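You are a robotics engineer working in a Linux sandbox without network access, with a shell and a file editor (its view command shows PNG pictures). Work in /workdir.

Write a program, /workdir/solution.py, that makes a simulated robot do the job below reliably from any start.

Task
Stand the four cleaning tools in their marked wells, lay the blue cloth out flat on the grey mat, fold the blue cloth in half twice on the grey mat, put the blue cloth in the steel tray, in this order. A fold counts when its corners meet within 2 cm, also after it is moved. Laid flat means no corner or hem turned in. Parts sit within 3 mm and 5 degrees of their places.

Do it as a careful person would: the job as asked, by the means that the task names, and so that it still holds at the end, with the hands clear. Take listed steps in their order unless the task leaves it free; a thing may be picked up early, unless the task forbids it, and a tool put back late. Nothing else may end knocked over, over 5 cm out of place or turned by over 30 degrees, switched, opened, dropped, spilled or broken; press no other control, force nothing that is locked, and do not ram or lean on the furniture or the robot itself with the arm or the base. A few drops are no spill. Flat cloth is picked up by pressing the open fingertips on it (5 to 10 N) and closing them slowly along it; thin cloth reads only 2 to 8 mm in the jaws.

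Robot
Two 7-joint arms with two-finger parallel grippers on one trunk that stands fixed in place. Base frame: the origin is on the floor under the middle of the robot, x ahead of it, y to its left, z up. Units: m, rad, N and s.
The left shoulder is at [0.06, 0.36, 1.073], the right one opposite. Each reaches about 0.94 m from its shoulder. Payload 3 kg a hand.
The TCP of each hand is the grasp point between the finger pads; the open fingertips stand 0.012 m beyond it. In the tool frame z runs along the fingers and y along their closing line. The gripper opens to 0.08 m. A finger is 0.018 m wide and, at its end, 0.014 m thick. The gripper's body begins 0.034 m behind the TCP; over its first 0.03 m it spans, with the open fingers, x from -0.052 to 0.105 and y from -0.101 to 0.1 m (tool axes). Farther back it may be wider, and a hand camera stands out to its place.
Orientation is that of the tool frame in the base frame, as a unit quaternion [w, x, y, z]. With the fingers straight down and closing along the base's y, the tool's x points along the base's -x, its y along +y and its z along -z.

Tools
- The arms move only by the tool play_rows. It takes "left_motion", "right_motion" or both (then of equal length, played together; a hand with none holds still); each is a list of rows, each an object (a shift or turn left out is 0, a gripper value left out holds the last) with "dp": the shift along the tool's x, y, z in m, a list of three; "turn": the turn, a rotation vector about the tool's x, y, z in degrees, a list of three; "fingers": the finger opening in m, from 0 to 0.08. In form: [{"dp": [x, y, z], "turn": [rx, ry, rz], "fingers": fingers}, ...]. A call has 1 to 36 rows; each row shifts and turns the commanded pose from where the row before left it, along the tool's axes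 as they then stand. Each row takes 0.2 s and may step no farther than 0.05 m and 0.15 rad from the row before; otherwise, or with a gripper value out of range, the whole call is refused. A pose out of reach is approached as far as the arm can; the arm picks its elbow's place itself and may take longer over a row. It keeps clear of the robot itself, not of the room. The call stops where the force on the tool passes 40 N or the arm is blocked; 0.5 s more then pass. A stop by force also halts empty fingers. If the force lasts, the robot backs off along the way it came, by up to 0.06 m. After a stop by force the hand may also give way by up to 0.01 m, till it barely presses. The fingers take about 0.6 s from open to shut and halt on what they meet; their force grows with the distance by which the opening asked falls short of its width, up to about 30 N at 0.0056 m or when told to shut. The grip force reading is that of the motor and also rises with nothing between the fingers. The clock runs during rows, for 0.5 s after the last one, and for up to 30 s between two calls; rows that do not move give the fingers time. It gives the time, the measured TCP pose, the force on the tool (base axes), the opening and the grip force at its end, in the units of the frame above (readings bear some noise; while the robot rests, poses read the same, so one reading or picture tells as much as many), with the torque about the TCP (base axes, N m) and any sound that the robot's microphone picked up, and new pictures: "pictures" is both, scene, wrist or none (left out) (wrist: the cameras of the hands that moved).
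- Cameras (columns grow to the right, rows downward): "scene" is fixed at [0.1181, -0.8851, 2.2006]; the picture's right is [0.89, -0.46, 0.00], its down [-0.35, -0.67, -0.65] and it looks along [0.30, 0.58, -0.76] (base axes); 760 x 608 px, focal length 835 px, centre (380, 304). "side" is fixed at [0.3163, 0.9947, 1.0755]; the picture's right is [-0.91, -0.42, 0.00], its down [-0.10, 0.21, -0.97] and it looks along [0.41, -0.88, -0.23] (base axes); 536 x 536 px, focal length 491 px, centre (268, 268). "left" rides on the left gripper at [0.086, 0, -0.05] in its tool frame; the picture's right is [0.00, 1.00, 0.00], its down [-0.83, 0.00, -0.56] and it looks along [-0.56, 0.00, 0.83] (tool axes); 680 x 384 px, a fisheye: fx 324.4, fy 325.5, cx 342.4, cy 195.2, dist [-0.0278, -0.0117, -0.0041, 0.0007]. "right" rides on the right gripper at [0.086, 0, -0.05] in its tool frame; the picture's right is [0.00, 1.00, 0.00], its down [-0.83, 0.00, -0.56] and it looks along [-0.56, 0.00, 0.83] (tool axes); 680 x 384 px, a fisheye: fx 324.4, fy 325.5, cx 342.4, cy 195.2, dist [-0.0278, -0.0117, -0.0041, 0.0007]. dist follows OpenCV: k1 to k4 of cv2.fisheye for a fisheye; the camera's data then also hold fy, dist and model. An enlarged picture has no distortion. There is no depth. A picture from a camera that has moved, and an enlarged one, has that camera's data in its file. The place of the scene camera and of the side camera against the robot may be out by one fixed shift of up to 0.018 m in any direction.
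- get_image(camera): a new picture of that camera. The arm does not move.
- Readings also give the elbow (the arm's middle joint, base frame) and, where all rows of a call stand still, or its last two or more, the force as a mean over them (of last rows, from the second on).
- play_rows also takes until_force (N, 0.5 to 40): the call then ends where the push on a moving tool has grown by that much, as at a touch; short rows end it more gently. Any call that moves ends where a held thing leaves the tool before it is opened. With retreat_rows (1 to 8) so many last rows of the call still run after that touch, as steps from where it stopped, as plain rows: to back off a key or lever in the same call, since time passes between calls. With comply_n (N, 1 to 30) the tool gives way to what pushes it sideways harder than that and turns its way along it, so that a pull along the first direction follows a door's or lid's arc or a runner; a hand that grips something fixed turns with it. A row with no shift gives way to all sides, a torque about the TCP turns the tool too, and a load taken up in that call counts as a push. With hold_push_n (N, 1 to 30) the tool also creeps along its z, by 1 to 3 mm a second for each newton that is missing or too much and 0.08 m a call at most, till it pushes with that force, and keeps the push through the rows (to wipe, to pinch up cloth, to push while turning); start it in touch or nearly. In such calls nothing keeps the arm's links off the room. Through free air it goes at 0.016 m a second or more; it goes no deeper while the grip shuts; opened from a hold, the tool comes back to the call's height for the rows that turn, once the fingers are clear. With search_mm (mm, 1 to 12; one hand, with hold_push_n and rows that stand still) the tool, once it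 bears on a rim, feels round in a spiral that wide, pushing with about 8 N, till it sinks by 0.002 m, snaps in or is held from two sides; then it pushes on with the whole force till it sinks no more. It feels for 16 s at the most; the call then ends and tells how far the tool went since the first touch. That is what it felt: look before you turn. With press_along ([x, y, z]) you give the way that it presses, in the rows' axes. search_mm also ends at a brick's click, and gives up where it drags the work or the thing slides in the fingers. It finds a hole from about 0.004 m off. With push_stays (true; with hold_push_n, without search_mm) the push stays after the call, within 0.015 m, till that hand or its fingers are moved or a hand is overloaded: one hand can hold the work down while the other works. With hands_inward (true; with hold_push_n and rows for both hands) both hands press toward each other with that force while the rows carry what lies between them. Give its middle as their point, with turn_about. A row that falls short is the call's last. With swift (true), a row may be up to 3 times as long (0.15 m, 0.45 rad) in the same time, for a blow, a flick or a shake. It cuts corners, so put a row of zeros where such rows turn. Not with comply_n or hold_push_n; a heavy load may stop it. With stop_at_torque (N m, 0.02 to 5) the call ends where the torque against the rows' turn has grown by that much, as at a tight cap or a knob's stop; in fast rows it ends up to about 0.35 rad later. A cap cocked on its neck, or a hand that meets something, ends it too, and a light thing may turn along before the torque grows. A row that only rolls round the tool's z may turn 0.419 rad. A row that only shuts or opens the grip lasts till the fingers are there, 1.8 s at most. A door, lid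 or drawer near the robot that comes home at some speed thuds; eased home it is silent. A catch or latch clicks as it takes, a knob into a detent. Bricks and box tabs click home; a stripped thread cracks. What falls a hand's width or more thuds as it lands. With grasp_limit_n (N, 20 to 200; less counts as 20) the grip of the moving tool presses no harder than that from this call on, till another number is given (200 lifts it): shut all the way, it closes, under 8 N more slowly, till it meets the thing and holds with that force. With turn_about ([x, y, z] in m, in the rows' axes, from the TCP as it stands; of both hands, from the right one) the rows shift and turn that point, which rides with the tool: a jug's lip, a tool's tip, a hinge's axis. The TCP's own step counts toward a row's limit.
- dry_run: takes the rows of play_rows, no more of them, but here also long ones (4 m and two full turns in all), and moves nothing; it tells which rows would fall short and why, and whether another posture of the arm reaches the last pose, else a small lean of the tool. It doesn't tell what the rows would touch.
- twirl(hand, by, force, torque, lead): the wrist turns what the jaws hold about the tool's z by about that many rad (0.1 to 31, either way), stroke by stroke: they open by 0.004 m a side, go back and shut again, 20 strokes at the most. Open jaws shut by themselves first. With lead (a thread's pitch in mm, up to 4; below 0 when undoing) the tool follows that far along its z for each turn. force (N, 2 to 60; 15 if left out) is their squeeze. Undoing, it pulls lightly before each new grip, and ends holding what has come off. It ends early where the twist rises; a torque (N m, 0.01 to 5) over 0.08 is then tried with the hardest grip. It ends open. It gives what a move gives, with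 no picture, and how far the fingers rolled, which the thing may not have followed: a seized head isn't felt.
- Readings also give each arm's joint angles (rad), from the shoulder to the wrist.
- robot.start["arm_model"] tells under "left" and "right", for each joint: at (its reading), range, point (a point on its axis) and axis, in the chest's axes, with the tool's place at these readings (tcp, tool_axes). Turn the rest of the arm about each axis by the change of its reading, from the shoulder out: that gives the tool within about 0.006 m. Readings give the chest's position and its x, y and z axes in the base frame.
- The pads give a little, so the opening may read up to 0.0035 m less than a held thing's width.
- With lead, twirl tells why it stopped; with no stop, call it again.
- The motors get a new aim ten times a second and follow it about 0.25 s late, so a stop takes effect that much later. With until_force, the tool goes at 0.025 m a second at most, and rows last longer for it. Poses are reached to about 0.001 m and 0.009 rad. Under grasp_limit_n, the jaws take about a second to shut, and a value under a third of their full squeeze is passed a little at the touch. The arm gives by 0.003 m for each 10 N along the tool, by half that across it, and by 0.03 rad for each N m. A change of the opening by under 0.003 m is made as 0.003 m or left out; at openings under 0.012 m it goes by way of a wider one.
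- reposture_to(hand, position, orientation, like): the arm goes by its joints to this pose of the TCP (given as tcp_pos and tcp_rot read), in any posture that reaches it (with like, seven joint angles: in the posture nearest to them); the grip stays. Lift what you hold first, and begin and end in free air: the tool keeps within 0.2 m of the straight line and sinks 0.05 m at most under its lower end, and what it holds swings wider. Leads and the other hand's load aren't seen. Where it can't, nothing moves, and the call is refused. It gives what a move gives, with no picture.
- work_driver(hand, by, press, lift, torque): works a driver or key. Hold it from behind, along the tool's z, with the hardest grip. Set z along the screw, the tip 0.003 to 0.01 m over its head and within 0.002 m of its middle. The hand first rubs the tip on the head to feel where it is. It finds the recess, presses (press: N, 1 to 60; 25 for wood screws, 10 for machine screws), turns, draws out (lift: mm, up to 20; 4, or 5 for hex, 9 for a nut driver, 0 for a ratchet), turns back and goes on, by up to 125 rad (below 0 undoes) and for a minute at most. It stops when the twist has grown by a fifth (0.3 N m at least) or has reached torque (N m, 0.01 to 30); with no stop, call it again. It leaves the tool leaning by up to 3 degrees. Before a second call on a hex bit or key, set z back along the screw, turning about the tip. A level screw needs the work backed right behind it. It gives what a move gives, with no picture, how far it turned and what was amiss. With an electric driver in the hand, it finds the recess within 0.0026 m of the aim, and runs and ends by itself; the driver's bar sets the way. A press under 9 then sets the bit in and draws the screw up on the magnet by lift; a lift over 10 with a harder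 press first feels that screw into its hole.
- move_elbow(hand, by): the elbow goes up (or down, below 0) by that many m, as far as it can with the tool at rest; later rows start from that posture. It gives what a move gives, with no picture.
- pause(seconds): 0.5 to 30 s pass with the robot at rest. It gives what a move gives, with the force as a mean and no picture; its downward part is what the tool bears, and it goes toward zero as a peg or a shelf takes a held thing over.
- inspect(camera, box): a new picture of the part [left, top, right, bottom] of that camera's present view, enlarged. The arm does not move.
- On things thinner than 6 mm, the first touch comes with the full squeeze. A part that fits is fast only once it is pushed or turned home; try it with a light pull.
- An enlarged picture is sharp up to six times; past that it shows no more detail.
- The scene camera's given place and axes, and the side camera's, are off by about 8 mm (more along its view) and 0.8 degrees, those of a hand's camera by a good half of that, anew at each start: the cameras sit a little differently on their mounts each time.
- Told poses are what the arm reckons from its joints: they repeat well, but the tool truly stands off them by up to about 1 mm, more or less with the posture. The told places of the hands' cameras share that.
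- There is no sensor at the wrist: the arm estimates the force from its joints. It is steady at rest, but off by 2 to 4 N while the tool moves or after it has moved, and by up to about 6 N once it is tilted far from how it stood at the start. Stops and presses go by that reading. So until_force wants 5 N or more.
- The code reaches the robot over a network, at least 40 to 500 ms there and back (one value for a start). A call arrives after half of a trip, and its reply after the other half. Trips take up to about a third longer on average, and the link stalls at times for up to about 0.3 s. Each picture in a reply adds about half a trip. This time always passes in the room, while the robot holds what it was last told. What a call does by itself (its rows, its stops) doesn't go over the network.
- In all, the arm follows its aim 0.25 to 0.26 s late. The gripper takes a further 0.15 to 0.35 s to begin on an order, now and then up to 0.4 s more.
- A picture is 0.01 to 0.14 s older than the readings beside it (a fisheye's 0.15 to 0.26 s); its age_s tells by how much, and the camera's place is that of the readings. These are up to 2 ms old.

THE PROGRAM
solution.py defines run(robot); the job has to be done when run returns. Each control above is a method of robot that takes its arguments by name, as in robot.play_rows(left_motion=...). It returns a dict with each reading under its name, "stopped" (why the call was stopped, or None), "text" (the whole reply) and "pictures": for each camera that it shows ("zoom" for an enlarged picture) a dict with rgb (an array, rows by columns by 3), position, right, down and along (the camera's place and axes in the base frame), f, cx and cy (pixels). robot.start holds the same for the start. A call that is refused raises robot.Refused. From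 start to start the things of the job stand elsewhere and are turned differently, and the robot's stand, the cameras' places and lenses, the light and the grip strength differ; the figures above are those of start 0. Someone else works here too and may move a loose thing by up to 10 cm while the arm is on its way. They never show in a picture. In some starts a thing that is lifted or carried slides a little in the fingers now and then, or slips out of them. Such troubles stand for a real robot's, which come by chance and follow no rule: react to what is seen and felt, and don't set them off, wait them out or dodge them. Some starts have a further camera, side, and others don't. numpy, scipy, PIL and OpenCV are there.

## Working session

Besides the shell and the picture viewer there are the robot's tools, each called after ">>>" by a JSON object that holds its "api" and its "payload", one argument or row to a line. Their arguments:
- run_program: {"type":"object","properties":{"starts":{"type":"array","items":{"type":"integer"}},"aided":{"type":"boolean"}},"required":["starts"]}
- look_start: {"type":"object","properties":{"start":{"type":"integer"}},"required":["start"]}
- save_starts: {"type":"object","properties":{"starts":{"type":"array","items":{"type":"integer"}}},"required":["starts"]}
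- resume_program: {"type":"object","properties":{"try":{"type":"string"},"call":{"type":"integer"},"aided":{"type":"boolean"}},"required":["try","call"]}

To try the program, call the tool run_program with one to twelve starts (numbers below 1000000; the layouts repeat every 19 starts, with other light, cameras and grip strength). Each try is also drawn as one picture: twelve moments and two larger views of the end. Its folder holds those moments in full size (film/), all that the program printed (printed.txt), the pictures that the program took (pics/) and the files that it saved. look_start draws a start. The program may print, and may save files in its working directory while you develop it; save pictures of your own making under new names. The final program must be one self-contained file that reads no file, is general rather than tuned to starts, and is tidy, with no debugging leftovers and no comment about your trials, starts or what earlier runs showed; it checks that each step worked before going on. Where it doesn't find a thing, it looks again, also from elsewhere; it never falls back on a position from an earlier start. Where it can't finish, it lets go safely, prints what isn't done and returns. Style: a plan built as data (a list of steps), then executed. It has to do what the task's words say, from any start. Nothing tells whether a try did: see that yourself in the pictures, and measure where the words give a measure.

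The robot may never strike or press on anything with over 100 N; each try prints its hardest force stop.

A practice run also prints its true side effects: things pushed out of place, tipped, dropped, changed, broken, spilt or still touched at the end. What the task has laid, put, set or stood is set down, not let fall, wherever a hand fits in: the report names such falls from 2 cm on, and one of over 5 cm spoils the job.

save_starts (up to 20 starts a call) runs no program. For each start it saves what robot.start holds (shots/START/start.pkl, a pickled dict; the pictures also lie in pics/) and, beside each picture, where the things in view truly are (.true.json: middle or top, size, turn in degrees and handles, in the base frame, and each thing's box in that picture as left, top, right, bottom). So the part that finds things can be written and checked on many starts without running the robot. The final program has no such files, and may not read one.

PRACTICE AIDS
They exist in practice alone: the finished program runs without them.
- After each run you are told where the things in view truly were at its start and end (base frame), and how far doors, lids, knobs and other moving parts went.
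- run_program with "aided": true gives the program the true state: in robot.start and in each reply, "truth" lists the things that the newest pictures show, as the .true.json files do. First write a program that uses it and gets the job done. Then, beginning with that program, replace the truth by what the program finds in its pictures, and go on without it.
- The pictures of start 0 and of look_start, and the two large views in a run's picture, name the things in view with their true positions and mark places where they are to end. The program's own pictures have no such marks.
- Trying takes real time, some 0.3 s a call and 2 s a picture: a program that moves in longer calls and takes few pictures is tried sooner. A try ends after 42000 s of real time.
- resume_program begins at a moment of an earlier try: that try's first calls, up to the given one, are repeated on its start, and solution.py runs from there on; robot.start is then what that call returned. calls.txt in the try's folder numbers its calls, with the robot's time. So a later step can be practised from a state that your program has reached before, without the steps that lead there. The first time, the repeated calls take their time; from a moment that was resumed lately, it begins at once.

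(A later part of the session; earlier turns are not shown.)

```bash
cd /workdir; cat dev/p/70_cloth.py
```

```text
# ---------------------------------------------------------------------------- handling the cloth

PINCH = 0.04            # how far the fingers are open before they pinch
TOUCH = 0.015           # the height of the TCP when the fingertips rest on the cloth
LANE = -0.026           # the cloth lies this far to the left of the mat's middle, clear of the tools
FLAT_PLACE, HALF_PLACE, PACKET_PLACE = vec(-0.017, LANE, 0), vec(-0.1, LANE, 0), vec(-0.1, LANE - 0.069, 0)
CLOTH_SEARCHES = (vec(-0.2, -0.33, 0.33), vec(-0.24, -0.05, 0.36), vec(-0.05, -0.3, 0.36), vec(-0.3, -0.42, 0.36))
HEM_GRIP = 0.012        # a hem is pinched this far in, so that the outer finger comes down beside it
OVERLAP = 0.007         # the upper layers draw back by this much when they bend round the second fold
PACKET_DIAGONAL = 0.193
OVERHANG = 0.036        # so far the packet's corner can stand out over the bench without drooping
CLAMP_BEARING = 78      # the way the fingers point when they take that corner

# Paths of both hands as (x from the mat's middle, height, rows). The hanging hem meets the mat
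# at a shallow slope, so that it trails and is not turned under.
LAY_PATH = ((-0.1, 0.3, 9), (0.14, 0.28, 8), (0.14, 0.264, 2), (0.095, 0.243, 3), (0.06, 0.222, 2),
            (0.013, 0.183, 3), (-0.055, 0.118, 4), (-0.1, 0.055, 3), (-0.125, 0.019, 3))
FOLD_PATH = ((-0.001, 0.145, 9), (-0.031, 0.121, 5), (-0.119, 0.043, 7), (-0.149, 0.019, 3))


def abreast(hand, point, height, inward=X):
    """A pose for work with both hands on a hem: the cameras are on the outer sides."""
    return Pose(level(point) + height * Z, bearing(inward) - 90 * SIDE[hand])


class ClothHands:
    """The looks and moves that all work on the cloth is made of."""

    def __init__(self, arms, scene):
        self.arms, self.scene = arms, scene

    def see(self, poses, middle, reach=0.26):
        """Gives the cloth's outline as seen from some poses, and from higher up if need be."""
        self.arms.rise(HANDS, 0.13)
        views = []
        for more in (0, 0.1):
            views += self.arms.look_from({hand: pose.moved(more * Z) for hand, pose in poses.items()})
            self.scene.cloth = find_cloth(views, middle, reach + more, reach + more)
            if self.scene.cloth and self.scene.cloth.whole:
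                return self.scene.cloth
        raise Trouble("the cloth is not where it should be")

    def see_with_both(self, middle, inward=X):
        along = np.cross(Z, inward)
        return self.see({hand: abreast(hand, middle + 0.11 * SIDE[hand] * along, 0.23, inward) for hand in HANDS}, middle)

    def search(self):
        """Looks for the cloth all over the bench, with the right hand."""
        park(self.arms, self.scene, HANDS)
        views = []
        for place in CLOTH_SEARCHES:
            views += self.arms.look_from({"right": Pose(self.scene.mat + place, 0)})
            cloth = find_cloth(views, self.scene.mat - 0.18 * Y, 0.3, 0.41)
            if cloth and cloth.whole:
                return cloth
        raise Trouble("the cloth is not to be seen")

    def glide(self, ways, counts):
        """Leads hands that hold the cloth through their poses."""
        reachable = {hand: [self.arms.in_reach(hand, pose) for pose in way] for hand, way in ways.items()}
        self.arms.follow(reachable, counts, persist=True)

    def shift(self, hands, shifts, counts):
        """Moves the hands to places given from where they are."""
        self.glide({hand: [self.arms.pose(hand).moved(shift) for shift in shifts] for hand in hands}, counts)

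    def holds(self, hand):
        return 0.0006 < self.arms.opening(hand) < 0.018

    def check_hold(self, hands):
        if not all(map(self.holds, hands)):
            raise Trouble("the cloth is not in the fingers")

    def bear_down(self, poses, opening, force, run_up=0 * X):
        """Sets the fingertips on the cloth and presses them down. With a run-up, they come in
        low from that side."""
        if min(clearance(pose.at_height(TOUCH), opening, self.scene.obstacles()) for pose in poses.values()) < 0:
            raise Trouble("there is no room for the hands on the cloth")
        self.arms.move({hand: pose.moved(run_up).at_height(0.13) for hand, pose in poses.items()}, fingers=opening)
        ways = {hand: [pose.moved(run_up).at_height(0.037), pose.at_height(0.028), pose.at_height(TOUCH + 0.004)]
                for hand, pose in poses.items()}
        self.arms.follow(ways, [3, 1 + int(np.linalg.norm(run_up) / 0.012), 1])
        self.arms.press(poses, force)

    def iron(self, spots, run_up=0 * X):
        """Presses some spots of the cloth flat."""
        self.bear_down(spots, 0, 6, run_up)
        self.arms.press(spots, 15)
        self.shift(spots, [0.06 * Z], [2])

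    def stroke(self, hand, way, counts, force):
        """Slides the fingertips along, pressing all the while."""
        height = self.arms.pose(hand).at[2]
        self.arms.follow({hand: [pose.at_height(height) for pose in way]}, counts, hold_push_n=force)
        self.shift([hand], [0.06 * Z], [3])

    def pinch(self, grips, opening=PINCH, draw=0 * X, pace=1):
        """Closes the pressed fingertips along the cloth, in steps of so many rows each. With a
        direction to draw in, the finger ahead stays where it is and the other one scoops."""
        widths = [opening, *np.arange(opening - 0.004, 0.0035, -0.004).repeat(pace), 0, 0, 0, 0]
        for _ in range(2):
            self.bear_down(grips, opening, 8)
            rows = {hand: [{"fingers": float(after),
                            "dp": (grip.axes.T @ draw * (before - after) / 2 + 0.00002 * (-1) ** k * X).tolist()}
                           for k, (before, after) in enumerate(zip(widths, widths[1:]))]
                    for hand, grip in grips.items()}
            self.arms.play(rows, persist=True, hold_push_n=8)
            grips = {hand: grip for hand, grip in grips.items() if not self.holds(hand)}
            if not grips:
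                return
        raise Trouble("the fingers did not get hold of the cloth")

    def recover(self):
        """Lays down what the hands hold, and lifts them clear."""
        holding, mat = list(filter(self.holds, HANDS)), self.scene.mat
        if holding:
            poses = {hand: self.arms.pose(hand) for hand in holding}
            low, high = mat + vec(-0.17, -0.42, 0.02), mat + vec(-0.05, 0.1, 0.02)
            ends = {hand: [Pose(np.clip(pose.at - pose.at[2] * X, low, high), pose.yaw)] for hand, pose in poses.items()}
            self.arms.play(self.arms.rows(ends, [20]), persist=True, until_force=10)
            self.arms.set_fingers(holding, PINCH)
        self.arms.rise(HANDS, 0.16)


class Folding(ClothHands):
    """Lays the cloth out on the mat and folds it."""

    def smooth_back(self, ends, inward):
        """Strokes what lies on top of the heap away from the hem."""
        start = Pose(ends["left"] + 0.087 * inward + 0.069 * np.cross(inward, Z), bearing(inward) + 90)
        self.bear_down({"right": start}, 0, 5)
        self.stroke("right", [start.moved(0.07 * inward)], [7], 5)

    def draw_off_mat(self, ends, inward):
        """Pulls the hem to the right if just its left end lies on the mat: pinched at the
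        mat's edge, that corner would be bent up."""
        on_mat = {hand: end - self.scene.mat + MAT_HALF for hand, end in ends.items()}
        if on_mat["right"][1] < 0 and -0.004 < on_mat["left"][1] < 0.03 and on_mat["left"][0] > -0.04:
            start = abreast("right", ends["right"] + 0.02 * inward + 0.025 * np.cross(Z, inward), 0, inward)
            self.bear_down({"right": start}, 0, 5)
            self.stroke("right", [start.moved(-(on_mat["left"][1] + 0.016) * Y)], [5], 5)

    def draw_over_mat(self, grips, path, turn=0):
        """Leads both hands along a path over the mat, as far apart as they gripped. The path
        may be turned about its end."""
        span, last = apart(grips["left"].at, grips["right"].at) + 0.001, path[-1][0]
        ends = {hand: self.scene.mat + vec(last, LANE, 0) + span / 2 * heading(turn + 90 * SIDE[hand]) for hand in HANDS}
        self.glide({hand: [abreast(hand, end + (x - last) * heading(turn), height, heading(turn)) for x, height, _ in path]
                    for hand, end in ends.items()}, [count for _, _, count in path])

    def lay_out(self):
        """Lifts the cloth by the ends of a hem, and draws it over the mat as it comes down."""
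        heap = self.search()
        ends, inward = heap.near_hem()
        if heap.area < 0.8 * CLOTH ** 2:
            self.smooth_back(ends, inward)
        self.draw_off_mat(ends, inward)
        ends, inward = self.see_with_both((ends["left"] + ends["right"]) / 2 + 0.06 * inward, inward).near_hem()
        along = np.cross(Z, inward)
        grips = {hand: abreast(hand, ends[hand] + HEM_GRIP * inward - 0.015 * SIDE[hand] * along, 0, inward)
                 for hand in HANDS}
        self.pinch(grips, pace=4)       # in a quicker pinch a free corner may ride up and stay bent
        self.glide({hand: [grip.at_height(0.06), grip.moved(0.03 * inward + 0.3 * Z)]
                    for hand, grip in grips.items()}, [3, 9])
        self.check_hold(HANDS)
        self.draw_over_mat(grips, LAY_PATH, 1)
        self.arms.press(HANDS, 5)
        self.arms.play({hand: [{"dp": (self.arms.pose(hand).axes.T @ X * -0.003).tolist(), "fingers": 0.005 * k}
                               for k in range(1, 9)] + [{}] for hand in HANDS}, persist=True, hold_push_n=5)
        self.shift(HANDS, [0.03 * Z, 0.15 * Z], [2, 3])
        self.iron_near_corners()

    def iron_near_corners(self):
        """Presses the marks of the pinch out."""
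        cloth = self.see_with_both(self.scene.mat + FLAT_PLACE)
        spots = {hand: cloth.corner(-1, SIDE[hand]) + 0.014 * cloth.ahead - 0.009 * SIDE[hand] * cloth.left
                 for hand in HANDS}
        self.iron({hand: abreast(hand, spot, 0) for hand, spot in spots.items()})

    def check_flat(self):
        cloth = self.see_with_both(self.scene.mat + FLAT_PLACE)
        if not cloth.within(self.scene.mat, MAT_HALF + 0.003):
            raise Trouble("the cloth is not all on the mat")
        corners = np.array([cloth.corner(*signs) for signs in ((-1, -1), (1, -1), (1, 1), (-1, 1))])
        hems = np.roll(corners, -1, 0) - corners
        bulge = max(((cloth.rim - corner) @ np.cross(unit(hem), Z)).max() for corner, hem in zip(corners, hems))
        self.note("flat", [cloth.angle_at(corner) for corner in corners], np.linalg.norm(hems, axis=1).min(), bulge, cloth.area / CLOTH ** 2)
        if (cloth.area < 0.93 * CLOTH ** 2 or np.linalg.norm(hems, axis=1).min() < CLOTH - 0.02
                or bulge > 0.014 or max(map(cloth.angle_at, corners)) > 112):
            raise Trouble("a corner or hem of the cloth is turned in")

    def far_hem(self):
        """The far corners by hand, and the directions ahead and to the left that they give."""
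        far = {hand: self.scene.cloth.corner(1, SIDE[hand]) for hand in HANDS}
        left = unit(far["left"] - far["right"])
        return far, np.cross(left, Z), left

    def fold_first(self):
        """Lifts the cloth by the ends of its middle line, so that it hangs double, and lays it down."""
        far, ahead, left = self.far_hem()
        spots = {hand: far[hand] - 0.136 * ahead - 0.016 * SIDE[hand] * left for hand in HANDS}
        grips = {hand: self.arms.in_reach(hand, abreast(hand, spot, TOUCH, ahead)) for hand, spot in spots.items()}
        self.pinch(grips)
        self.glide({hand: [grip.at_height(0.05), grip.at_height(0.15)] for hand, grip in grips.items()}, [3, 6])
        self.check_hold(HANDS)
        self.draw_over_mat(grips, FOLD_PATH)
        self.arms.set_fingers(HANDS, 0.05)
        self.shift(HANDS, [0.004 * Z] + [vec(-0.045, 0, height) for height in (0.004, 0.034, 0.13)], [1, 4, 2, 3])

    def check_half(self):
        middle = self.scene.mat + HALF_PLACE
        cloth = self.see({"left": abreast("left", middle + 0.06 * Y, 0.21),
                          "right": abreast("right", middle + vec(0.05, -0.28, 0), 0.24)}, middle)
        self.note("half", [cloth.angle_at(cloth.corner(1, left)) for left in (-1, 1)])
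        if not (0.125 < cloth.size[0] < 0.158 and 0.26 < cloth.size[1] < 0.292):
            raise Trouble("the corners of the first fold do not meet")

    def fold_second(self):
        """Scoops up the left end of the folded cloth and turns it over on to the right end."""
        far, ahead, left = self.far_hem()
        sites = far["left"] - np.outer(np.linspace(0.059, 0.079, 7), ahead) + CLOTH_TOP * Z
        edge = level(np.median(trace(self.scene.cloth.views[0], sites, np.tile(left, (7, 1)), 0.012, blueness)[0], 0))
        self.note("edge", edge, far)
        yaw, taken = bearing(ahead), 0.036
        radius = CLOTH / 2 - taken

        def arc(foot, angles):
            return [Pose(foot + radius * np.cos(np.radians(angle)) * left
                         + (0.022 + 0.85 * radius * np.sin(np.radians(angle))) * Z, yaw) for angle in angles]

        self.pinch({"left": Pose(edge - 0.0155 * left, yaw).leant(1.6, bearing(-left))}, 0.041, -left)
        self.glide({"left": arc(level(self.arms.pose("left").at) - radius * left, (15, 30, 50, 70, 90))}, [2] * 5)
        self.check_hold(["left"])
        right_end = find_cloth([self.arms.look("right")], far["right"] - 0.05 * ahead, 0.12, 0.06)
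        corner = right_end.outermost(ahead - left) if right_end else far["right"]
        self.note("corner", corner)
        self.glide({"right": [PARKED["right"].moved(self.scene.mat)]}, [1])
        end = Pose(corner - 0.062 * ahead + (taken - OVERLAP) * left + 0.032 * Z, yaw)
        self.glide({"left": arc(level(end.at) + radius * left, (110, 130, 150)) + [end]}, [2, 1, 1, 4])
        self.arms.set_fingers(["left"], 0.04)
        self.shift(["left"], [0.004 * Z, 0.002 * Z - 0.051 * left, 0.058 * Z - 0.051 * left], [1, 6, 3])

    def note(self, *values):
        pass


class Stowing(ClothHands):
    """Takes the folded cloth, here called the packet, to the tray. A pinch from above would
    spread its layers, so its open corner is slid over the bench's edge and clamped there."""

    def see_packet(self, pose, middle):
        packet = self.see({"right": pose}, middle, 0.2)
        self.note("packet", packet)
        if not 0.12 < min(packet.size) <= max(packet.size) < 0.168:
            raise Trouble("the corners of the second fold do not meet")
        return packet

    def check_packet(self):
        park(self.arms, self.scene, ["left"])
        middle = self.scene.mat + PACKET_PLACE
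        self.see_packet(Pose(middle + 0.2 * Z, 0).leant(20, 180), middle)

    def iron_open_corner(self):
        """Presses the four corners together; a tip that curls up is first swept outward."""
        packet = self.scene.cloth
        inward = unit(packet.left - packet.ahead)
        self.iron({"right": Pose(packet.corner(1, -1) + 0.016 * inward, bearing(inward))}, 0.06 * inward)

    def locate_tray(self):
        views, usual = [], self.scene.mat + vec(0.145, -0.325, 0)
        for place in (vec(-0.085, 0, 0.3), vec(-0.16, 0.08, 0.34), vec(-0.16, -0.1, 0.34)):
            views += self.arms.look_from({"right": Pose(usual + place, 0).leant(15, 0)})
            self.scene.tray = find_tray(views, usual)
            if self.scene.tray:
                return
        raise Trouble("the tray is not to be seen")

    def over_edge(self, y):
        """The pose from which the right camera looks straight down at the bench's edge."""
        return Pose(vec(self.scene.mat[0] - 0.105, y + 0.075, 0.25), 90).leant(10, -90)

    def slide_to_edge(self):
        """Turns the packet's open corner to the right and slides it out over the bench's edge."""
        packet, mat = self.scene.cloth, self.scene.mat
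        view, = self.arms.look_from({"right": self.over_edge(mat[1] - 0.52)})
        self.scene.edge = find_right_edge(view, mat + vec(-0.105, -0.38, 0))
        outward = unit(packet.ahead - packet.left)
        start = Pose(packet.corner(1, -1) - PACKET_DIAGONAL / 2 * outward, bearing(-outward))
        end = vec(mat[0] - 0.105, self.scene.edge - OVERHANG, 0) + PACKET_DIAGONAL / 2 * heading(CLAMP_BEARING)
        self.bear_down({"right": start}, 0.07, 5)
        way = [Pose(vec(end[0], start.at[1] - 0.12, 0), CLAMP_BEARING), Pose(end, CLAMP_BEARING)]
        self.stroke("right", way, [12, 20], 5)

    def overhang(self):
        """Looks at the packet; gives its open corner and how far that stands out."""
        middle = vec(self.scene.mat[0] - 0.1, self.scene.edge + 0.06, 0)
        corner = self.see_packet(self.over_edge(self.scene.edge - OVERHANG), middle).outermost(-heading(CLAMP_BEARING))
        self.note("overhang", corner, self.scene.edge - corner[1])
        return corner, self.scene.edge - corner[1]

    def check_at_edge(self):
        if not 0.027 < self.overhang()[1] < 0.05:
            raise Trouble("the cloth's corner does not stand out over the bench as it should")

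    def clamp_corner(self):
        """Takes the open corner by its faces, with the hand nearly level, and lifts the packet.
        Gives the length that hangs down."""
        corner, overhang = self.overhang()
        inward, depth = heading(CLAMP_BEARING), min(0.022, overhang - 0.015)
        hanging = PACKET_DIAGONAL - depth

        def pose(along, height, tilt):
            return Pose(corner + (depth + along) * inward + height * Z, CLAMP_BEARING + 90).leant(tilt, CLAMP_BEARING)

        self.arms.follow({"right": [pose(-0.09, 0.13, 70), pose(-0.066, 0.026, 70), pose(0, 0.002, 70)]}, [4, 4, 5], 0.06)
        self.arms.set_fingers(["right"], 0)
        self.check_hold(["right"])
        self.arms.follow({"right": [pose(0.003, 0.032, 70), pose(0.045, 0.11, 62), pose(hanging - 0.05, hanging + 0.05, 60)]},
                         [3, 6, 8], persist=True)
        self.check_hold(["right"])
        return hanging

    def put_in_tray(self):
        """Lowers the packet's tip into the far right corner, and lays it toward the near left one."""
        self.locate_tray()
        hanging = self.clamp_corner()
        tray, turn = self.scene.tray
        back = heading(turn - 45)
        end = tray + (0.117 - hanging) * back
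        path = ((hanging - 0.035, hanging + 0.045, 65, 22), (hanging - 0.004, hanging + 0.004, 65, 22),
                (hanging - 0.03, hanging - 0.024, 55, 15), (0.06, 0.072, 33, 5), (0.025, 0.042, 22, 0), (0, 0.028, 14, 0))
        way = [Pose(end + along * back + height * Z, turn + 45 + veer).leant(tilt, turn - 45 + veer)
               for along, height, tilt, veer in path]
        nearer = next((shift for shift in np.arange(0, 0.022, 0.002)
                       if self.arms.reaches("right", way[1].moved(-shift * X))), 0.022) * X
        way = [pose.moved(-nearer) for pose in way]
        self.arms.follow({"right": way[:2] + [self.arms.in_reach("right", pose) for pose in way[2:]]},
                         [10, 4, 2, 6, 3, 3], persist=True)
        self.arms.set_fingers(["right"], 0.03)
        sweep = 0.5 * nearer - 0.025 * back
        self.shift(["right"], [0.006 * Z, 0.008 * Z + sweep, 0.03 * Z + 1.3 * sweep, 0.06 * Z + 1.3 * sweep], [1, 4, 2, 1])

    def see_in_tray(self):
        tray, _ = self.scene.tray
        packet = self.see({"right": Pose(tray + vec(-0.1, 0, 0.26), 0)}, tray, 0.2)
        self.note("packet", packet)
        if apart(packet.middle, tray) > 0.07:
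            raise Trouble("the cloth is not in the tray")
        return packet

    def lies_clear_of_rim(self, packet):
        tray, turn = self.scene.tray
        return packet.within(tray, vec(TRAY_HALF, TRAY_HALF, 0), turn)

    def settle_in_tray(self):
        """Slides the packet to the middle of the tray if a part of it lies on the rim."""
        packet, (tray, _) = self.scene.cloth, self.scene.tray
        if not self.lies_clear_of_rim(packet):
            start, end = (self.arms.in_reach("right", Pose(level(place), 0)) for place in (packet.middle, tray))
            self.bear_down({"right": start}, 0.05, 5)
            self.stroke("right", [end], [8], 5)
            packet = self.see_in_tray()
        if not self.lies_clear_of_rim(packet):
            raise Trouble("a part of the cloth lies on the tray's rim")
        if max(packet.size) > 0.185:
            raise Trouble("the folds have come open in the tray")

    def note(self, *values):
        pass
```

```bash
cd /workdir; cat dev/p/60_cloth_sight.py dev/p/90_plan.py
```

```text
# ---------------------------------------------------------------------------- finding the cloth and the tray

CLOTH = 0.276           # the length of a hem
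CLOTH_TOP = 0.003
TRAY_HALF = 0.105
TRAY_RIM = 0.025
TRAY_FLOOR = 0.004


def blueness(colours):
    return (colours[..., 2] - colours[..., 0]) / (colours[..., 2] + colours[..., 0] + 0.15)


def from_above(views, grid, tone):
    """A tone at each point, by the view that looks down on it most steeply; nan where none does."""
    slants = [np.where(view.shows(grid.points), unit(grid.points - view.camera()[0])[..., 2], 0) for view in views]
    tones = np.array([tone(view.colours(grid.points)) for view in views])
    return np.where(np.min(slants, 0) < -0.5, np.take_along_axis(tones, np.argmin(slants, 0)[None], 0)[0], np.nan)


class Outline:
    """The cloth as seen from above: the points of its rim, and the smallest rectangle round it."""

    def __init__(self, rim, whole, views):
        self.rim, self.whole, self.views = rim, whole, views
        self.contour = rim[:, :2].astype(np.float32)
        self.area = cv2.contourArea(self.contour)
        middle, _, turn = cv2.minAreaRect(self.contour * 1000)
        self.middle = level(middle) / 1000
        self.ahead, self.left = heading(wrap(turn, 90)), heading(wrap(turn, 90) + 90)
        self.size = np.ptp(rim @ self.ahead), np.ptp(rim @ self.left)

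    def outermost(self, direction):
        extent = self.rim @ unit(direction)
        return self.rim[extent > extent.max() - 0.0007].mean(0)

    def corner(self, ahead, left):
        return self.outermost(ahead * self.ahead + left * self.left)

    def angle_at(self, point, radius=0.025):
        """The angle that the cloth fills round a point of its rim."""
        return 2 * sum(self.inside(point + radius * heading(angle)) > 0 for angle in range(0, 360, 2))

    def within(self, middle, half, turn=0):
        """Whether the cloth lies inside a rectangle."""
        return (abs((self.rim - middle) @ turned(turn * Z)) <= half).all()

    def inside(self, point):
        """How far a point lies inside the rim; below 0 if it is outside."""
        return cv2.pointPolygonTest(self.contour, (float(point[0]), float(point[1])), True)

    def near_hem(self):
        """The two points on the robot's side that look most like the ends of a hem that lies
        straight: by hand, and with the direction that leads from the hem into the cloth."""
        tips = {tuple(self.outermost(heading(angle))) for angle in range(0, 360, 15)}

        def likeness(ends):
            right, left = np.array(ends)
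            span, along = apart(right, left), unit(left - right)
            inward = np.cross(along, Z)
            if inward[0] < 0.4 or not 0.17 < span < CLOTH + 0.012:
                return -np.inf
            hem = [abs(self.inside(point)) < 0.005 for point in np.linspace(right, left, 20)]
            sides = [abs(self.inside(end + step * inward)) < 0.005 for end in (right, left) for step in (0.012, 0.024)]
            behind = max((right - self.rim) @ inward)
            return np.mean(hem) + 0.4 * np.mean(sides) + 8 * min(span, CLOTH - 0.008) - 8 * behind + 0.3 * inward[0]

        ends = max(itertools.permutations(tips, 2), key=likeness)
        if likeness(ends) == -np.inf:
            raise Trouble("the cloth offers nothing to take it by")
        right, left = np.array(ends)
        return {"left": left, "right": right}, np.cross(unit(left - right), Z)


def find_cloth(views, middle, reach_x, reach_y):
    """The outline of the largest blue patch on the bench, or None."""
    grid = Grid(level(middle) + CLOTH_TOP * Z, reach_x, reach_y, 0.0008)
    blue = from_above(views, grid, blueness)
    unseen = cv2.dilate(np.pad(np.isnan(blue)[1:-1, 1:-1], 1, constant_values=True).astype(np.uint8), np.ones((5, 5)))
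    mask = cv2.morphologyEx((np.nan_to_num(blue) > 0.16).astype(np.uint8), cv2.MORPH_OPEN, np.ones((3, 3)))
    patches = cv2.findContours(mask, cv2.RETR_EXTERNAL, cv2.CHAIN_APPROX_NONE)[0]
    patch = max(patches, key=cv2.contourArea, default=None)
    if patch is None or cv2.contourArea(patch) * grid.step ** 2 < 0.004:
        return None
    columns, rows = patch[:, 0].T
    return Outline(grid.place(rows, columns) - CLOTH_TOP * Z, not unseen[rows, columns].any(), views)


def find_tray(views, middle):
    """The middle and the turn of the tray, or None."""
    rim, normals = outline(np.zeros(3), vec(TRAY_HALF, TRAY_HALF, 0), 12)
    grid = Grid(level(middle) + TRAY_RIM * Z, 0.26, 0.26, 0.002)
    return find_shape(views, grid, rim, normals, range(-42, 46, 3), 0.003)


def find_right_edge(view, start):
    """The y of the bench's right edge, which is sought from a bare point of the bench on."""
    points = level(start) + np.arange(0, 0.4, 0.0005)[:, None, None] * -Y + np.linspace(-0.05, 0.05, 21)[:, None] * X
    colours = np.median(view.colours(points), 1)
    unlike = np.linalg.norm(colours - np.median(colours[:60], 0), axis=1) * view.shows(points).all(1)
    beyond = np.flatnonzero(np.convolve(unlike > 0.12, np.ones(30), "valid") == 30)
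    if not len(beyond):
        raise Trouble("the bench's edge is not to be seen")
    return points[beyond[0], 0, 1]
# ---------------------------------------------------------------------------- the plan

@dataclass
class Step:
    """An action with its check, and the way to free the hands after trouble. A step that
    builds on the one before it goes back to that one if its result does not hold any more."""
    goal: str
    action: callable
    recover: callable
    check: callable = lambda: None
    tries: int = 3
    builds_on: bool = False


def make_plan(robot):
    arms, scene = Arms(robot), Scene()
    racking, folding, stowing = Racking(arms, scene), Folding(arms, scene), Stowing(arms, scene)
    lift_hands = partial(arms.rise, HANDS, 0.2)
    return [
        Step("find the mat and the wells", partial(survey, arms, scene), lift_hands),
        Step("stand the four tools in their wells", racking.stand_all, racking.recover, tries=10),
        Step("set the right camera by the mat", partial(set_right_camera, arms, scene), lift_hands),
        Step("lay the cloth out flat on the mat", folding.lay_out, folding.recover, folding.check_flat, tries=4),
        Step("fold the cloth in half", folding.fold_first, folding.recover, folding.check_half, builds_on=True),
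        Step("fold the cloth in half again", folding.fold_second, folding.recover, stowing.check_packet, builds_on=True),
        Step("press the corners together", stowing.iron_open_corner, lift_hands, stowing.check_packet, builds_on=True),
        Step("slide the cloth to the bench's edge", stowing.slide_to_edge, stowing.recover, stowing.check_at_edge,
             builds_on=True),
        Step("put the cloth in the tray", stowing.put_in_tray, stowing.recover, stowing.see_in_tray, builds_on=True),
        Step("settle the folded cloth in the tray", stowing.settle_in_tray, lift_hands, tries=2),
        Step("take the hands away", partial(park, arms, scene, HANDS), lift_hands),
    ]


def works(robot, *actions):
    """Runs some actions; tells whether they all went without trouble."""
    try:
        for action in actions:
            action()
    except (Trouble, robot.Refused) as trouble:
        print("Trouble:", trouble)
        return False
    return True


def run(robot):
    plan, index = make_plan(robot), 0
    while index < len(plan) and plan[index].tries > 0:
        step = plan[index]
        step.tries -= 1
        if works(robot, step.action, step.check):
            index += 1
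            continue
        works(robot, step.recover)
        while plan[index].builds_on and not works(robot, plan[index - 1].check):
            index -= 1
    for step in plan[index:]:
        print("Not done:", step.goal)
    if index == len(plan):
        print("The job is done.")
```

```bash
cd /workdir; cat dev/p/10_core.py dev/p/20_mat.py
```

```text
"""Stands four cleaning tools in their wells, then lays out, folds and puts away a cloth.

Places are given as (x, y, height): x and y in the robot's base frame, the height above the
bench top. Lengths are in metres and angles in degrees. All is found with the hand cameras.
"""
import itertools
import re
from dataclasses import dataclass, field
from functools import cached_property, partial
from operator import itemgetter

import cv2
import numpy as np
from scipy.ndimage import gaussian_filter1d
from scipy.optimize import least_squares
from scipy.spatial.transform import Rotation

X, Y, Z = np.eye(3)
HANDS = ("left", "right")
SIDE = {"left": 1, "right": -1}

SHOULDER = {hand: np.array([0.06, 0.36 * SIDE[hand], 1.073]) for hand in HANDS}
WRIST_REACH = 0.708             # farthest distance of the wrist from the shoulder
FINGERTIP = 0.012               # the fingertips stand this far beyond the TCP
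USUAL_BENCH_HEIGHT = 0.74       # where the search for the bench top begins
WIDE_OPEN = 0.08
CAMERA = np.array([0.086, 0, -0.05])      # the hand camera's place in the hand
OUT_OF_REACH = "a pose is out of reach"


class Trouble(Exception):
    """A step did not work out."""


# ---------------------------------------------------------------------------- geometry

def vec(*values):
    return np.array(values, float)


def unit(v):
    return v / (np.linalg.norm(v, axis=-1, keepdims=True) + 1e-15)


def level(p):
    """The point of the bench top under p."""
    return vec(p[0], p[1], 0)


def apart(p, q):
    """Distance as seen from above."""
    return float(np.hypot(p[0] - q[0], p[1] - q[1]))


def heading(angle):
    return vec(np.cos(np.radians(angle)), np.sin(np.radians(angle)), 0)


def bearing(v):
    return float(np.degrees(np.arctan2(v[1], v[0])))


def wrap(angle, period=360):
    return (angle + period / 2) % period - period / 2


def turned(rotation_vector):
    return Rotation.from_rotvec(rotation_vector, degrees=True).as_matrix()


@dataclass(frozen=True)
class Pose:
    """A hand's pose. At yaw 0 the fingers close along y and the camera is on the near side;
    the tilt is a level rotation vector that swings the fingers away from straight down."""
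    at: np.ndarray
    yaw: float
    tilt: np.ndarray = field(default_factory=lambda: np.zeros(3))

    @staticmethod
    def of(at, axes, near_yaw):
        swing = np.cross(-Z, axes[:, 2])
        tilt = unit(swing) * np.degrees(np.arctan2(np.linalg.norm(swing), -axes[2, 2]))
        return Pose(at, near_yaw + wrap(bearing(turned(-tilt) @ -axes[:, 0]) - near_yaw), tilt)

    @cached_property
    def axes(self):
        return turned(self.tilt) @ turned(self.yaw * Z) @ np.diag([-1.0, 1.0, -1.0])

    def to(self, at):
        return Pose(at, self.yaw, self.tilt)

    def moved(self, shift):
        return self.to(self.at + shift)

    def at_height(self, height):
        return self.to(level(self.at) + height * Z)

    def leant(self, angle, toward):
        """The same pose with the fingers swung by an angle toward a bearing."""
        return Pose(self.at, self.yaw, self.tilt + angle * np.cross(heading(toward), Z))

    def blend(self, other, share):
        return Pose(self.at + share * (other.at - self.at),
                    self.yaw + share * (other.yaw - self.yaw),
                    self.tilt + share * (other.tilt - self.tilt))


# ---------------------------------------------------------------------------- cameras

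class View:
    """A picture of a hand camera, with the correction of that camera's mount."""

    def __init__(self, arms, hand, picture):
        self.arms, self.hand, self.picture = arms, hand, picture
        self.tool_axes = arms.pose(hand).axes
        self.rgb = np.asarray(picture["rgb"], np.float32)

    def camera(self):
        """The camera's place, and its axes (right, down, along) as columns."""
        mount, told = self.arms.mount[self.hand], self.picture
        place = told["position"] + self.tool_axes @ mount[:3] - self.arms.bench_height * Z
        axes = np.column_stack([told["right"], told["down"], told["along"]])
        return place, turned(self.tool_axes @ mount[3:]) @ axes

    def _lens(self, angle):
        return angle * np.polyval([*self.picture["dist"][::-1], 1], angle ** 2)

    def pixels(self, points):
        place, axes = self.camera()
        x, y, z = np.moveaxis((points - place) @ axes, -1, 0)
        radius = np.hypot(x, y) + 1e-12
        scale = self._lens(np.minimum(np.arctan2(radius, z), 1.3)) / radius
        told = self.picture
        return np.stack([told["cx"] + told["f"] * x * scale,
                         told["cy"] + told["fy"] * y * scale], -1)

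    def rays(self, pixels):
        told = self.picture
        x, y = (pixels[..., 0] - told["cx"]) / told["f"], (pixels[..., 1] - told["cy"]) / told["fy"]
        radius = np.hypot(x, y) + 1e-12
        table = np.linspace(0, 1.3, 400)
        angle = np.interp(radius, self._lens(table), table)
        scale = np.sin(angle) / radius
        return np.stack([x * scale, y * scale, np.cos(angle)], -1) @ self.camera()[1].T

    def points(self, pixels, height):
        """Where the pixels' rays meet a level plane."""
        place, rays = self.camera()[0], self.rays(pixels)
        return place + rays * ((height - place[2]) / rays[..., 2])[..., None]

    def shows(self, points):
        """Which points lie inside the lens's circle and are not hidden by the hand."""
        u, v = np.moveaxis(self.pixels(points), -1, 0)
        u, rows = u - self.picture["cx"], self.rgb.shape[0]
        return ((np.hypot(u, v - self.picture["cy"]) < 325) & (v > 2)
                & (v < np.where(abs(u) < 70, rows - 12, 268)))

    def colours(self, points):
        """White-balanced colours at an array of points."""
        pixels = self.pixels(points).reshape(-1, 2)
        table = np.resize(pixels, (len(pixels) // 1000 + 1, 1000, 2)).astype(np.float32)
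        colours = cv2.remap(self.rgb, table, None, cv2.INTER_LINEAR).reshape(-1, 3)[:len(pixels)]
        return colours.reshape(points.shape) / self.arms.grey[self.hand]


class Grid:
    """A level raster of points round a centre; rows run along x and columns along y."""

    def __init__(self, centre, reach_x, reach_y, step):
        self.step = step
        half_x, half_y = round(reach_x / step), round(reach_y / step)
        self.origin = centre - step * vec(half_x, half_y, 0)
        rows, columns = np.mgrid[:2 * half_x + 1, :2 * half_y + 1]
        self.points = self.place(rows, columns)

    def place(self, row, column):
        return self.origin + self.step * (np.multiply.outer(row, X) + np.multiply.outer(column, Y))

    def best(self, score):
        return self.place(*np.unravel_index(np.argmax(score), score.shape))


# ---------------------------------------------------------------------------- arms

class Arms:
    """Moves both hands and takes their pictures."""

    def __init__(self, robot):
        self.robot, self.reply = robot, robot.start
        self.bench_height = USUAL_BENCH_HEIGHT
        self.mount = {hand: np.zeros(6) for hand in HANDS}
        self.grey = {hand: np.full(3, 140.0, np.float32) for hand in HANDS}
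        self.yaw = dict.fromkeys(HANDS, 0.0)

    def pose(self, hand):
        w, x, y, z = self.reply[hand + "_tcp_rot"]
        axes = Rotation.from_quat([x, y, z, w]).as_matrix()
        return Pose.of(self.reply[hand + "_tcp_pos"] - self.bench_height * Z, axes, self.yaw[hand])

    def opening(self, hand):
        return self.reply[hand + "_opening"]

    def push(self, hand):
        return self.reply[hand + "_force"][2]

    def reaches(self, hand, pose, limit=WRIST_REACH):
        fingers = pose.axes[:, 2]
        arm = pose.at + self.bench_height * Z - 0.207 * fingers - SHOULDER[hand]
        along = arm @ fingers
        return np.hypot(along, np.linalg.norm(arm - along * fingers) - 0.088) < limit

    @staticmethod
    def allowed_yaw(hand, pose):
        """The yaw nearest to the pose's that the wrist allows, with some room to spare."""
        limits = bearing(pose.at - SHOULDER[hand]) + SIDE[hand] * vec(-185, 100)
        return np.clip(pose.yaw, *sorted(limits))

    def in_reach(self, hand, pose):
        """The pose, leant outward no more than the arm needs."""
        outward = bearing(pose.at - SHOULDER[hand])
        for angle in range(0, 50, 2):
            if self.reaches(hand, pose.leant(angle, outward)):
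                break
        return pose.leant(angle, outward)

    def play(self, rows, pictures="none", persist=False, **options):
        """Plays rows for one hand or both, and gives the reason if they were stopped. With
        persist, they go on when a hold seems to be lost, as it often does with thin cloth."""
        done, total = 0, len(next(iter(rows.values())))
        while done < total:
            part = {hand + "_motion": motion[done:done + 36] for hand, motion in rows.items()}
            last = done + 36 >= total
            self.reply = self.robot.play_rows(**part, pictures=pictures if last else "none", **options)
            for hand in rows:       # the yaw is counted on past half a turn, from the rows' middle
                self.yaw[hand] -= sum(row["turn"][2] for row in part[hand + "_motion"] if "turn" in row) / 2
                self.yaw[hand] = self.pose(hand).yaw
            stop = self.reply["stopped"] or (OUT_OF_REACH if "out of reach" in self.reply["text"] else None)
            row = re.search(r"row (\d+)", stop or "")
            if stop and not (persist and "left the tool" in stop):
                return stop
            done += int(row.group(1)) if row else 36
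        return None

    def rows(self, ways, counts, fingers=None):
        """Rows that lead each hand through its poses, with at least so many rows a leg."""
        now = {hand: self.pose(hand) for hand in ways}
        rows = {hand: [] for hand in ways}
        for leg, count in enumerate(counts):
            for hand, way in ways.items():
                start, goal = now[hand], way[leg]
                angle = np.hypot(goal.yaw - start.yaw, np.linalg.norm(goal.tilt - start.tilt))
                count = max(count, int(np.linalg.norm(goal.at - start.at) / 0.048) + 1, int(angle / 7.5) + 1)
            for hand, way in ways.items():
                poses = [now[hand].blend(way[leg], k / count) for k in range(count + 1)]
                for before, after in zip(poses, poses[1:]):
                    turn = Rotation.from_matrix(before.axes.T @ after.axes).as_rotvec(degrees=True)
                    row = {"dp": (before.axes.T @ (after.at - before.at)).tolist(), "turn": turn.tolist()}
                    rows[hand].append(row if fingers is None else {**row, "fingers": float(fingers)})
                now[hand] = way[leg]
        return rows

    def follow(self, ways, counts, fingers=None, roughly=False, **options):
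        """Leads the hands through free air. A stop on the way is trouble, and so is a pose
        out of reach, unless it is enough to get there roughly."""
        stop = self.play(self.rows(ways, counts, fingers), **options)
        if stop and not (roughly and stop == OUT_OF_REACH):
            raise Trouble(stop)

    def move(self, goals, step=0.04, fingers=None, **options):
        count = max(np.linalg.norm(goal.at - self.pose(hand).at) for hand, goal in goals.items()) / step
        self.follow({hand: [goal] for hand, goal in goals.items()}, [int(count) + 1], fingers, **options)

    def rise(self, hands, height, fingers=None):
        low = [hand for hand in hands if self.pose(hand).at[2] < height - 0.005]
        if low:
            self.move({hand: self.in_reach(hand, self.pose(hand).at_height(height)) for hand in low},
                      0.03, fingers)

    def set_fingers(self, hands, opening, **options):
        self.play({hand: [{"fingers": float(opening)}] for hand in hands}, persist=True, **options)

    def press(self, hands, force):
        for _ in range(4):
            self.play({hand: [{}] * 4 for hand in hands}, persist=True, hold_push_n=force)
            if min(self.push(hand) for hand in hands) > 0.75 * force:
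                return

    def look(self, hand):
        """A picture from where the hand is."""
        self.play({hand: [{}]}, pictures="wrist", persist=True)
        return View(self, hand, self.reply["pictures"][hand])

    def look_from(self, poses):
        """Pictures from a pose of one hand or of both, with the fingers out of the way."""
        goals = {hand: self.in_reach(hand, Pose(pose.at, self.allowed_yaw(hand, pose), pose.tilt))
                 for hand, pose in poses.items()}
        self.move(goals, 0.048, WIDE_OPEN, roughly=True)
        self.play({hand: [{}] for hand in poses}, pictures="wrist")
        return [View(self, hand, self.reply["pictures"][hand]) for hand in poses]
# ---------------------------------------------------------------------------- the mat

MAT_HALF = vec(0.18, 0.175, 0)
MAT_TOP = 0.002


def brightness(colours):
    return colours.mean(-1)


def trace(view, points, normals, reach, tone, blur=0.001):
    """Looks to both sides of each point for the steepest fall of a tone along its normal.
    Gives the places found and the height of the fall, which is 0 where nothing can be seen."""
    step = 0.00025
    offsets = np.arange(-reach - 2 * blur, reach + 2 * blur, step)
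    across = points[:, None] + offsets[:, None] * normals[:, None]
    sideways = np.cross(normals, Z)[:, None]
    profile = np.mean([tone(view.colours(across + k * blur * sideways)) for k in (-1, 0, 1)], 0)
    fall = -gaussian_filter1d(profile, blur / step, axis=1, order=1, mode="nearest") * 2.5 * blur / step
    fall[:, abs(offsets) > reach] = 0
    peak = np.maximum(fall - 0.7 * fall.max(1, keepdims=True), 0) + 1e-9 * (fall == fall.max(1, keepdims=True))
    peak[abs(offsets - offsets[fall.argmax(1), None]) > 3 * blur] = 0
    found = points + (peak @ offsets / np.maximum(peak.sum(1), 1e-12))[:, None] * normals
    return found, fall.max(1) * view.shows(across).all(1)


def outline(centre, half, count):
    """Points along the sides of a rectangle that lies square to the robot, with their normals."""
    shares = np.linspace(-0.92, 0.92, count)
    normals = np.repeat([X, Y, -X, -Y], count, 0)
    return centre + half * (normals + np.tile(shares, 4)[:, None] * np.cross(Z, normals)), normals


def mosaic(views, grid, tone):
    """The middle value of a tone over all views that show each point; nan where none does."""
    layers = [np.ma.array(tone(view.colours(grid.points)), mask=~view.shows(grid.points)) for view in views]
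    return np.ma.median(np.ma.array(layers), 0).filled(np.nan)


def find_shape(views, grid, rim, normals, turns, gap):
    """The place and turn at which a light shape with this rim stands out best from the dark
    bench, or None."""
    light = np.log(mosaic(views, grid, brightness) + 0.02)
    border = int(abs(rim).max() * 1.5 / grid.step)
    rows, columns = light.shape
    light = np.pad(light, border, constant_values=np.nan)

    def beside(offset):
        row, column = border + np.rint(offset[:2] / grid.step).astype(int)
        return light[row:row + rows, column:column + columns]

    def contrast(turn):
        steps = [beside(point - gap * normal) - beside(point + gap * normal)
                 for point, normal in zip(rim @ turned(-turn * Z), normals @ turned(-turn * Z))]
        return np.nan_to_num(np.tanh(np.array(steps) / 0.4), nan=0.2).mean(0)

    score, turn = max(((contrast(turn), turn) for turn in turns), key=lambda pair: pair[0].max())
    return (level(grid.best(score)), turn) if score.max() > 0.55 else None


def find_mat(views):
    grid = Grid(vec(0.66, 0.12, MAT_TOP), 0.5, 0.6, 0.004)
    found = find_shape(views, grid, *outline(np.zeros(3), MAT_HALF, 16), [0], 0.006)
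    return found and found[0]


def find_leaflet(views, mat):
    """Points on the instruction card that leans behind the mat, from its lower left corner."""
    rim = np.r_[np.outer(np.linspace(0.008, 0.3, 18), -Y), np.outer(np.linspace(0.006, 0.02, 6), X)]
    normals = np.repeat([-X, Y], [18, 6], 0)
    found = find_shape(views, Grid(mat + vec(0.28, 0.2, 0), 0.11, 0.3, 0.003), rim, normals, range(-12, 13, 2), 0.005)
    corner, turn = found or (mat + vec(0.2, 0.36, 0), 0)
    along, up = np.mgrid[0:0.43:0.01, 0:0.27:0.01].reshape(2, -1, 1)
    return corner + (along * -Y + up * vec(0.55, 0, 1)) @ turned(-turn * Z)


def calibrate(arms, hand, views, mat, doubt):
    """Fits the camera's mount and the bench's height to the mat's edges in several views,
    and balances the camera's colours on the mat. The doubt is how far the mat's place may
    be out so far. Gives the middle of the mat."""
    prior = vec(*[0.005] * 3, *[0.6] * 3, doubt, doubt, doubt / 2)
    start = vec(*np.zeros(6), mat[0], mat[1], arms.bench_height)

    def adopt(values):
        arms.mount[hand], arms.bench_height = values[:6], values[8]
        return vec(values[6], values[7], MAT_TOP)

    def misses(values, edges):
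        centre = adopt(values)
        return np.concatenate([((view.points(pixels, MAT_TOP) - centre - MAT_HALF * normals) * normals).sum(1)
                               for view, pixels, normals in edges])

    values = start
    for reach in (0.013, 0.005, 0.003):
        rim, normals = outline(adopt(values), MAT_HALF, 30)
        edges = []
        for view in views:
            found, fall = trace(view, rim, normals, reach, brightness)
            good = (fall > 0.1) & (np.linalg.norm(rim - view.camera()[0], axis=1) < 0.55)
            edges.append((view, view.pixels(found[good]), normals[good]))
        values = least_squares(lambda v: np.r_[misses(v, edges) / 0.0005, (v - start) / prior],
                               values, loss="soft_l1", x_scale=prior).x
    left_over = abs(misses(values, edges))
    if len(left_over) < 100 or np.median(left_over) > 0.001:
        raise Trouble(f"the mat's edges do not fit in the {hand} camera")
    face = Grid(adopt(values), 0.15, 0.15, 0.01).points
    arms.grey[hand] = arms.grey[hand] * np.median(
        np.concatenate([view.colours(face)[view.shows(face)] for view in views]), 0)
    return level(values[6:8])
```

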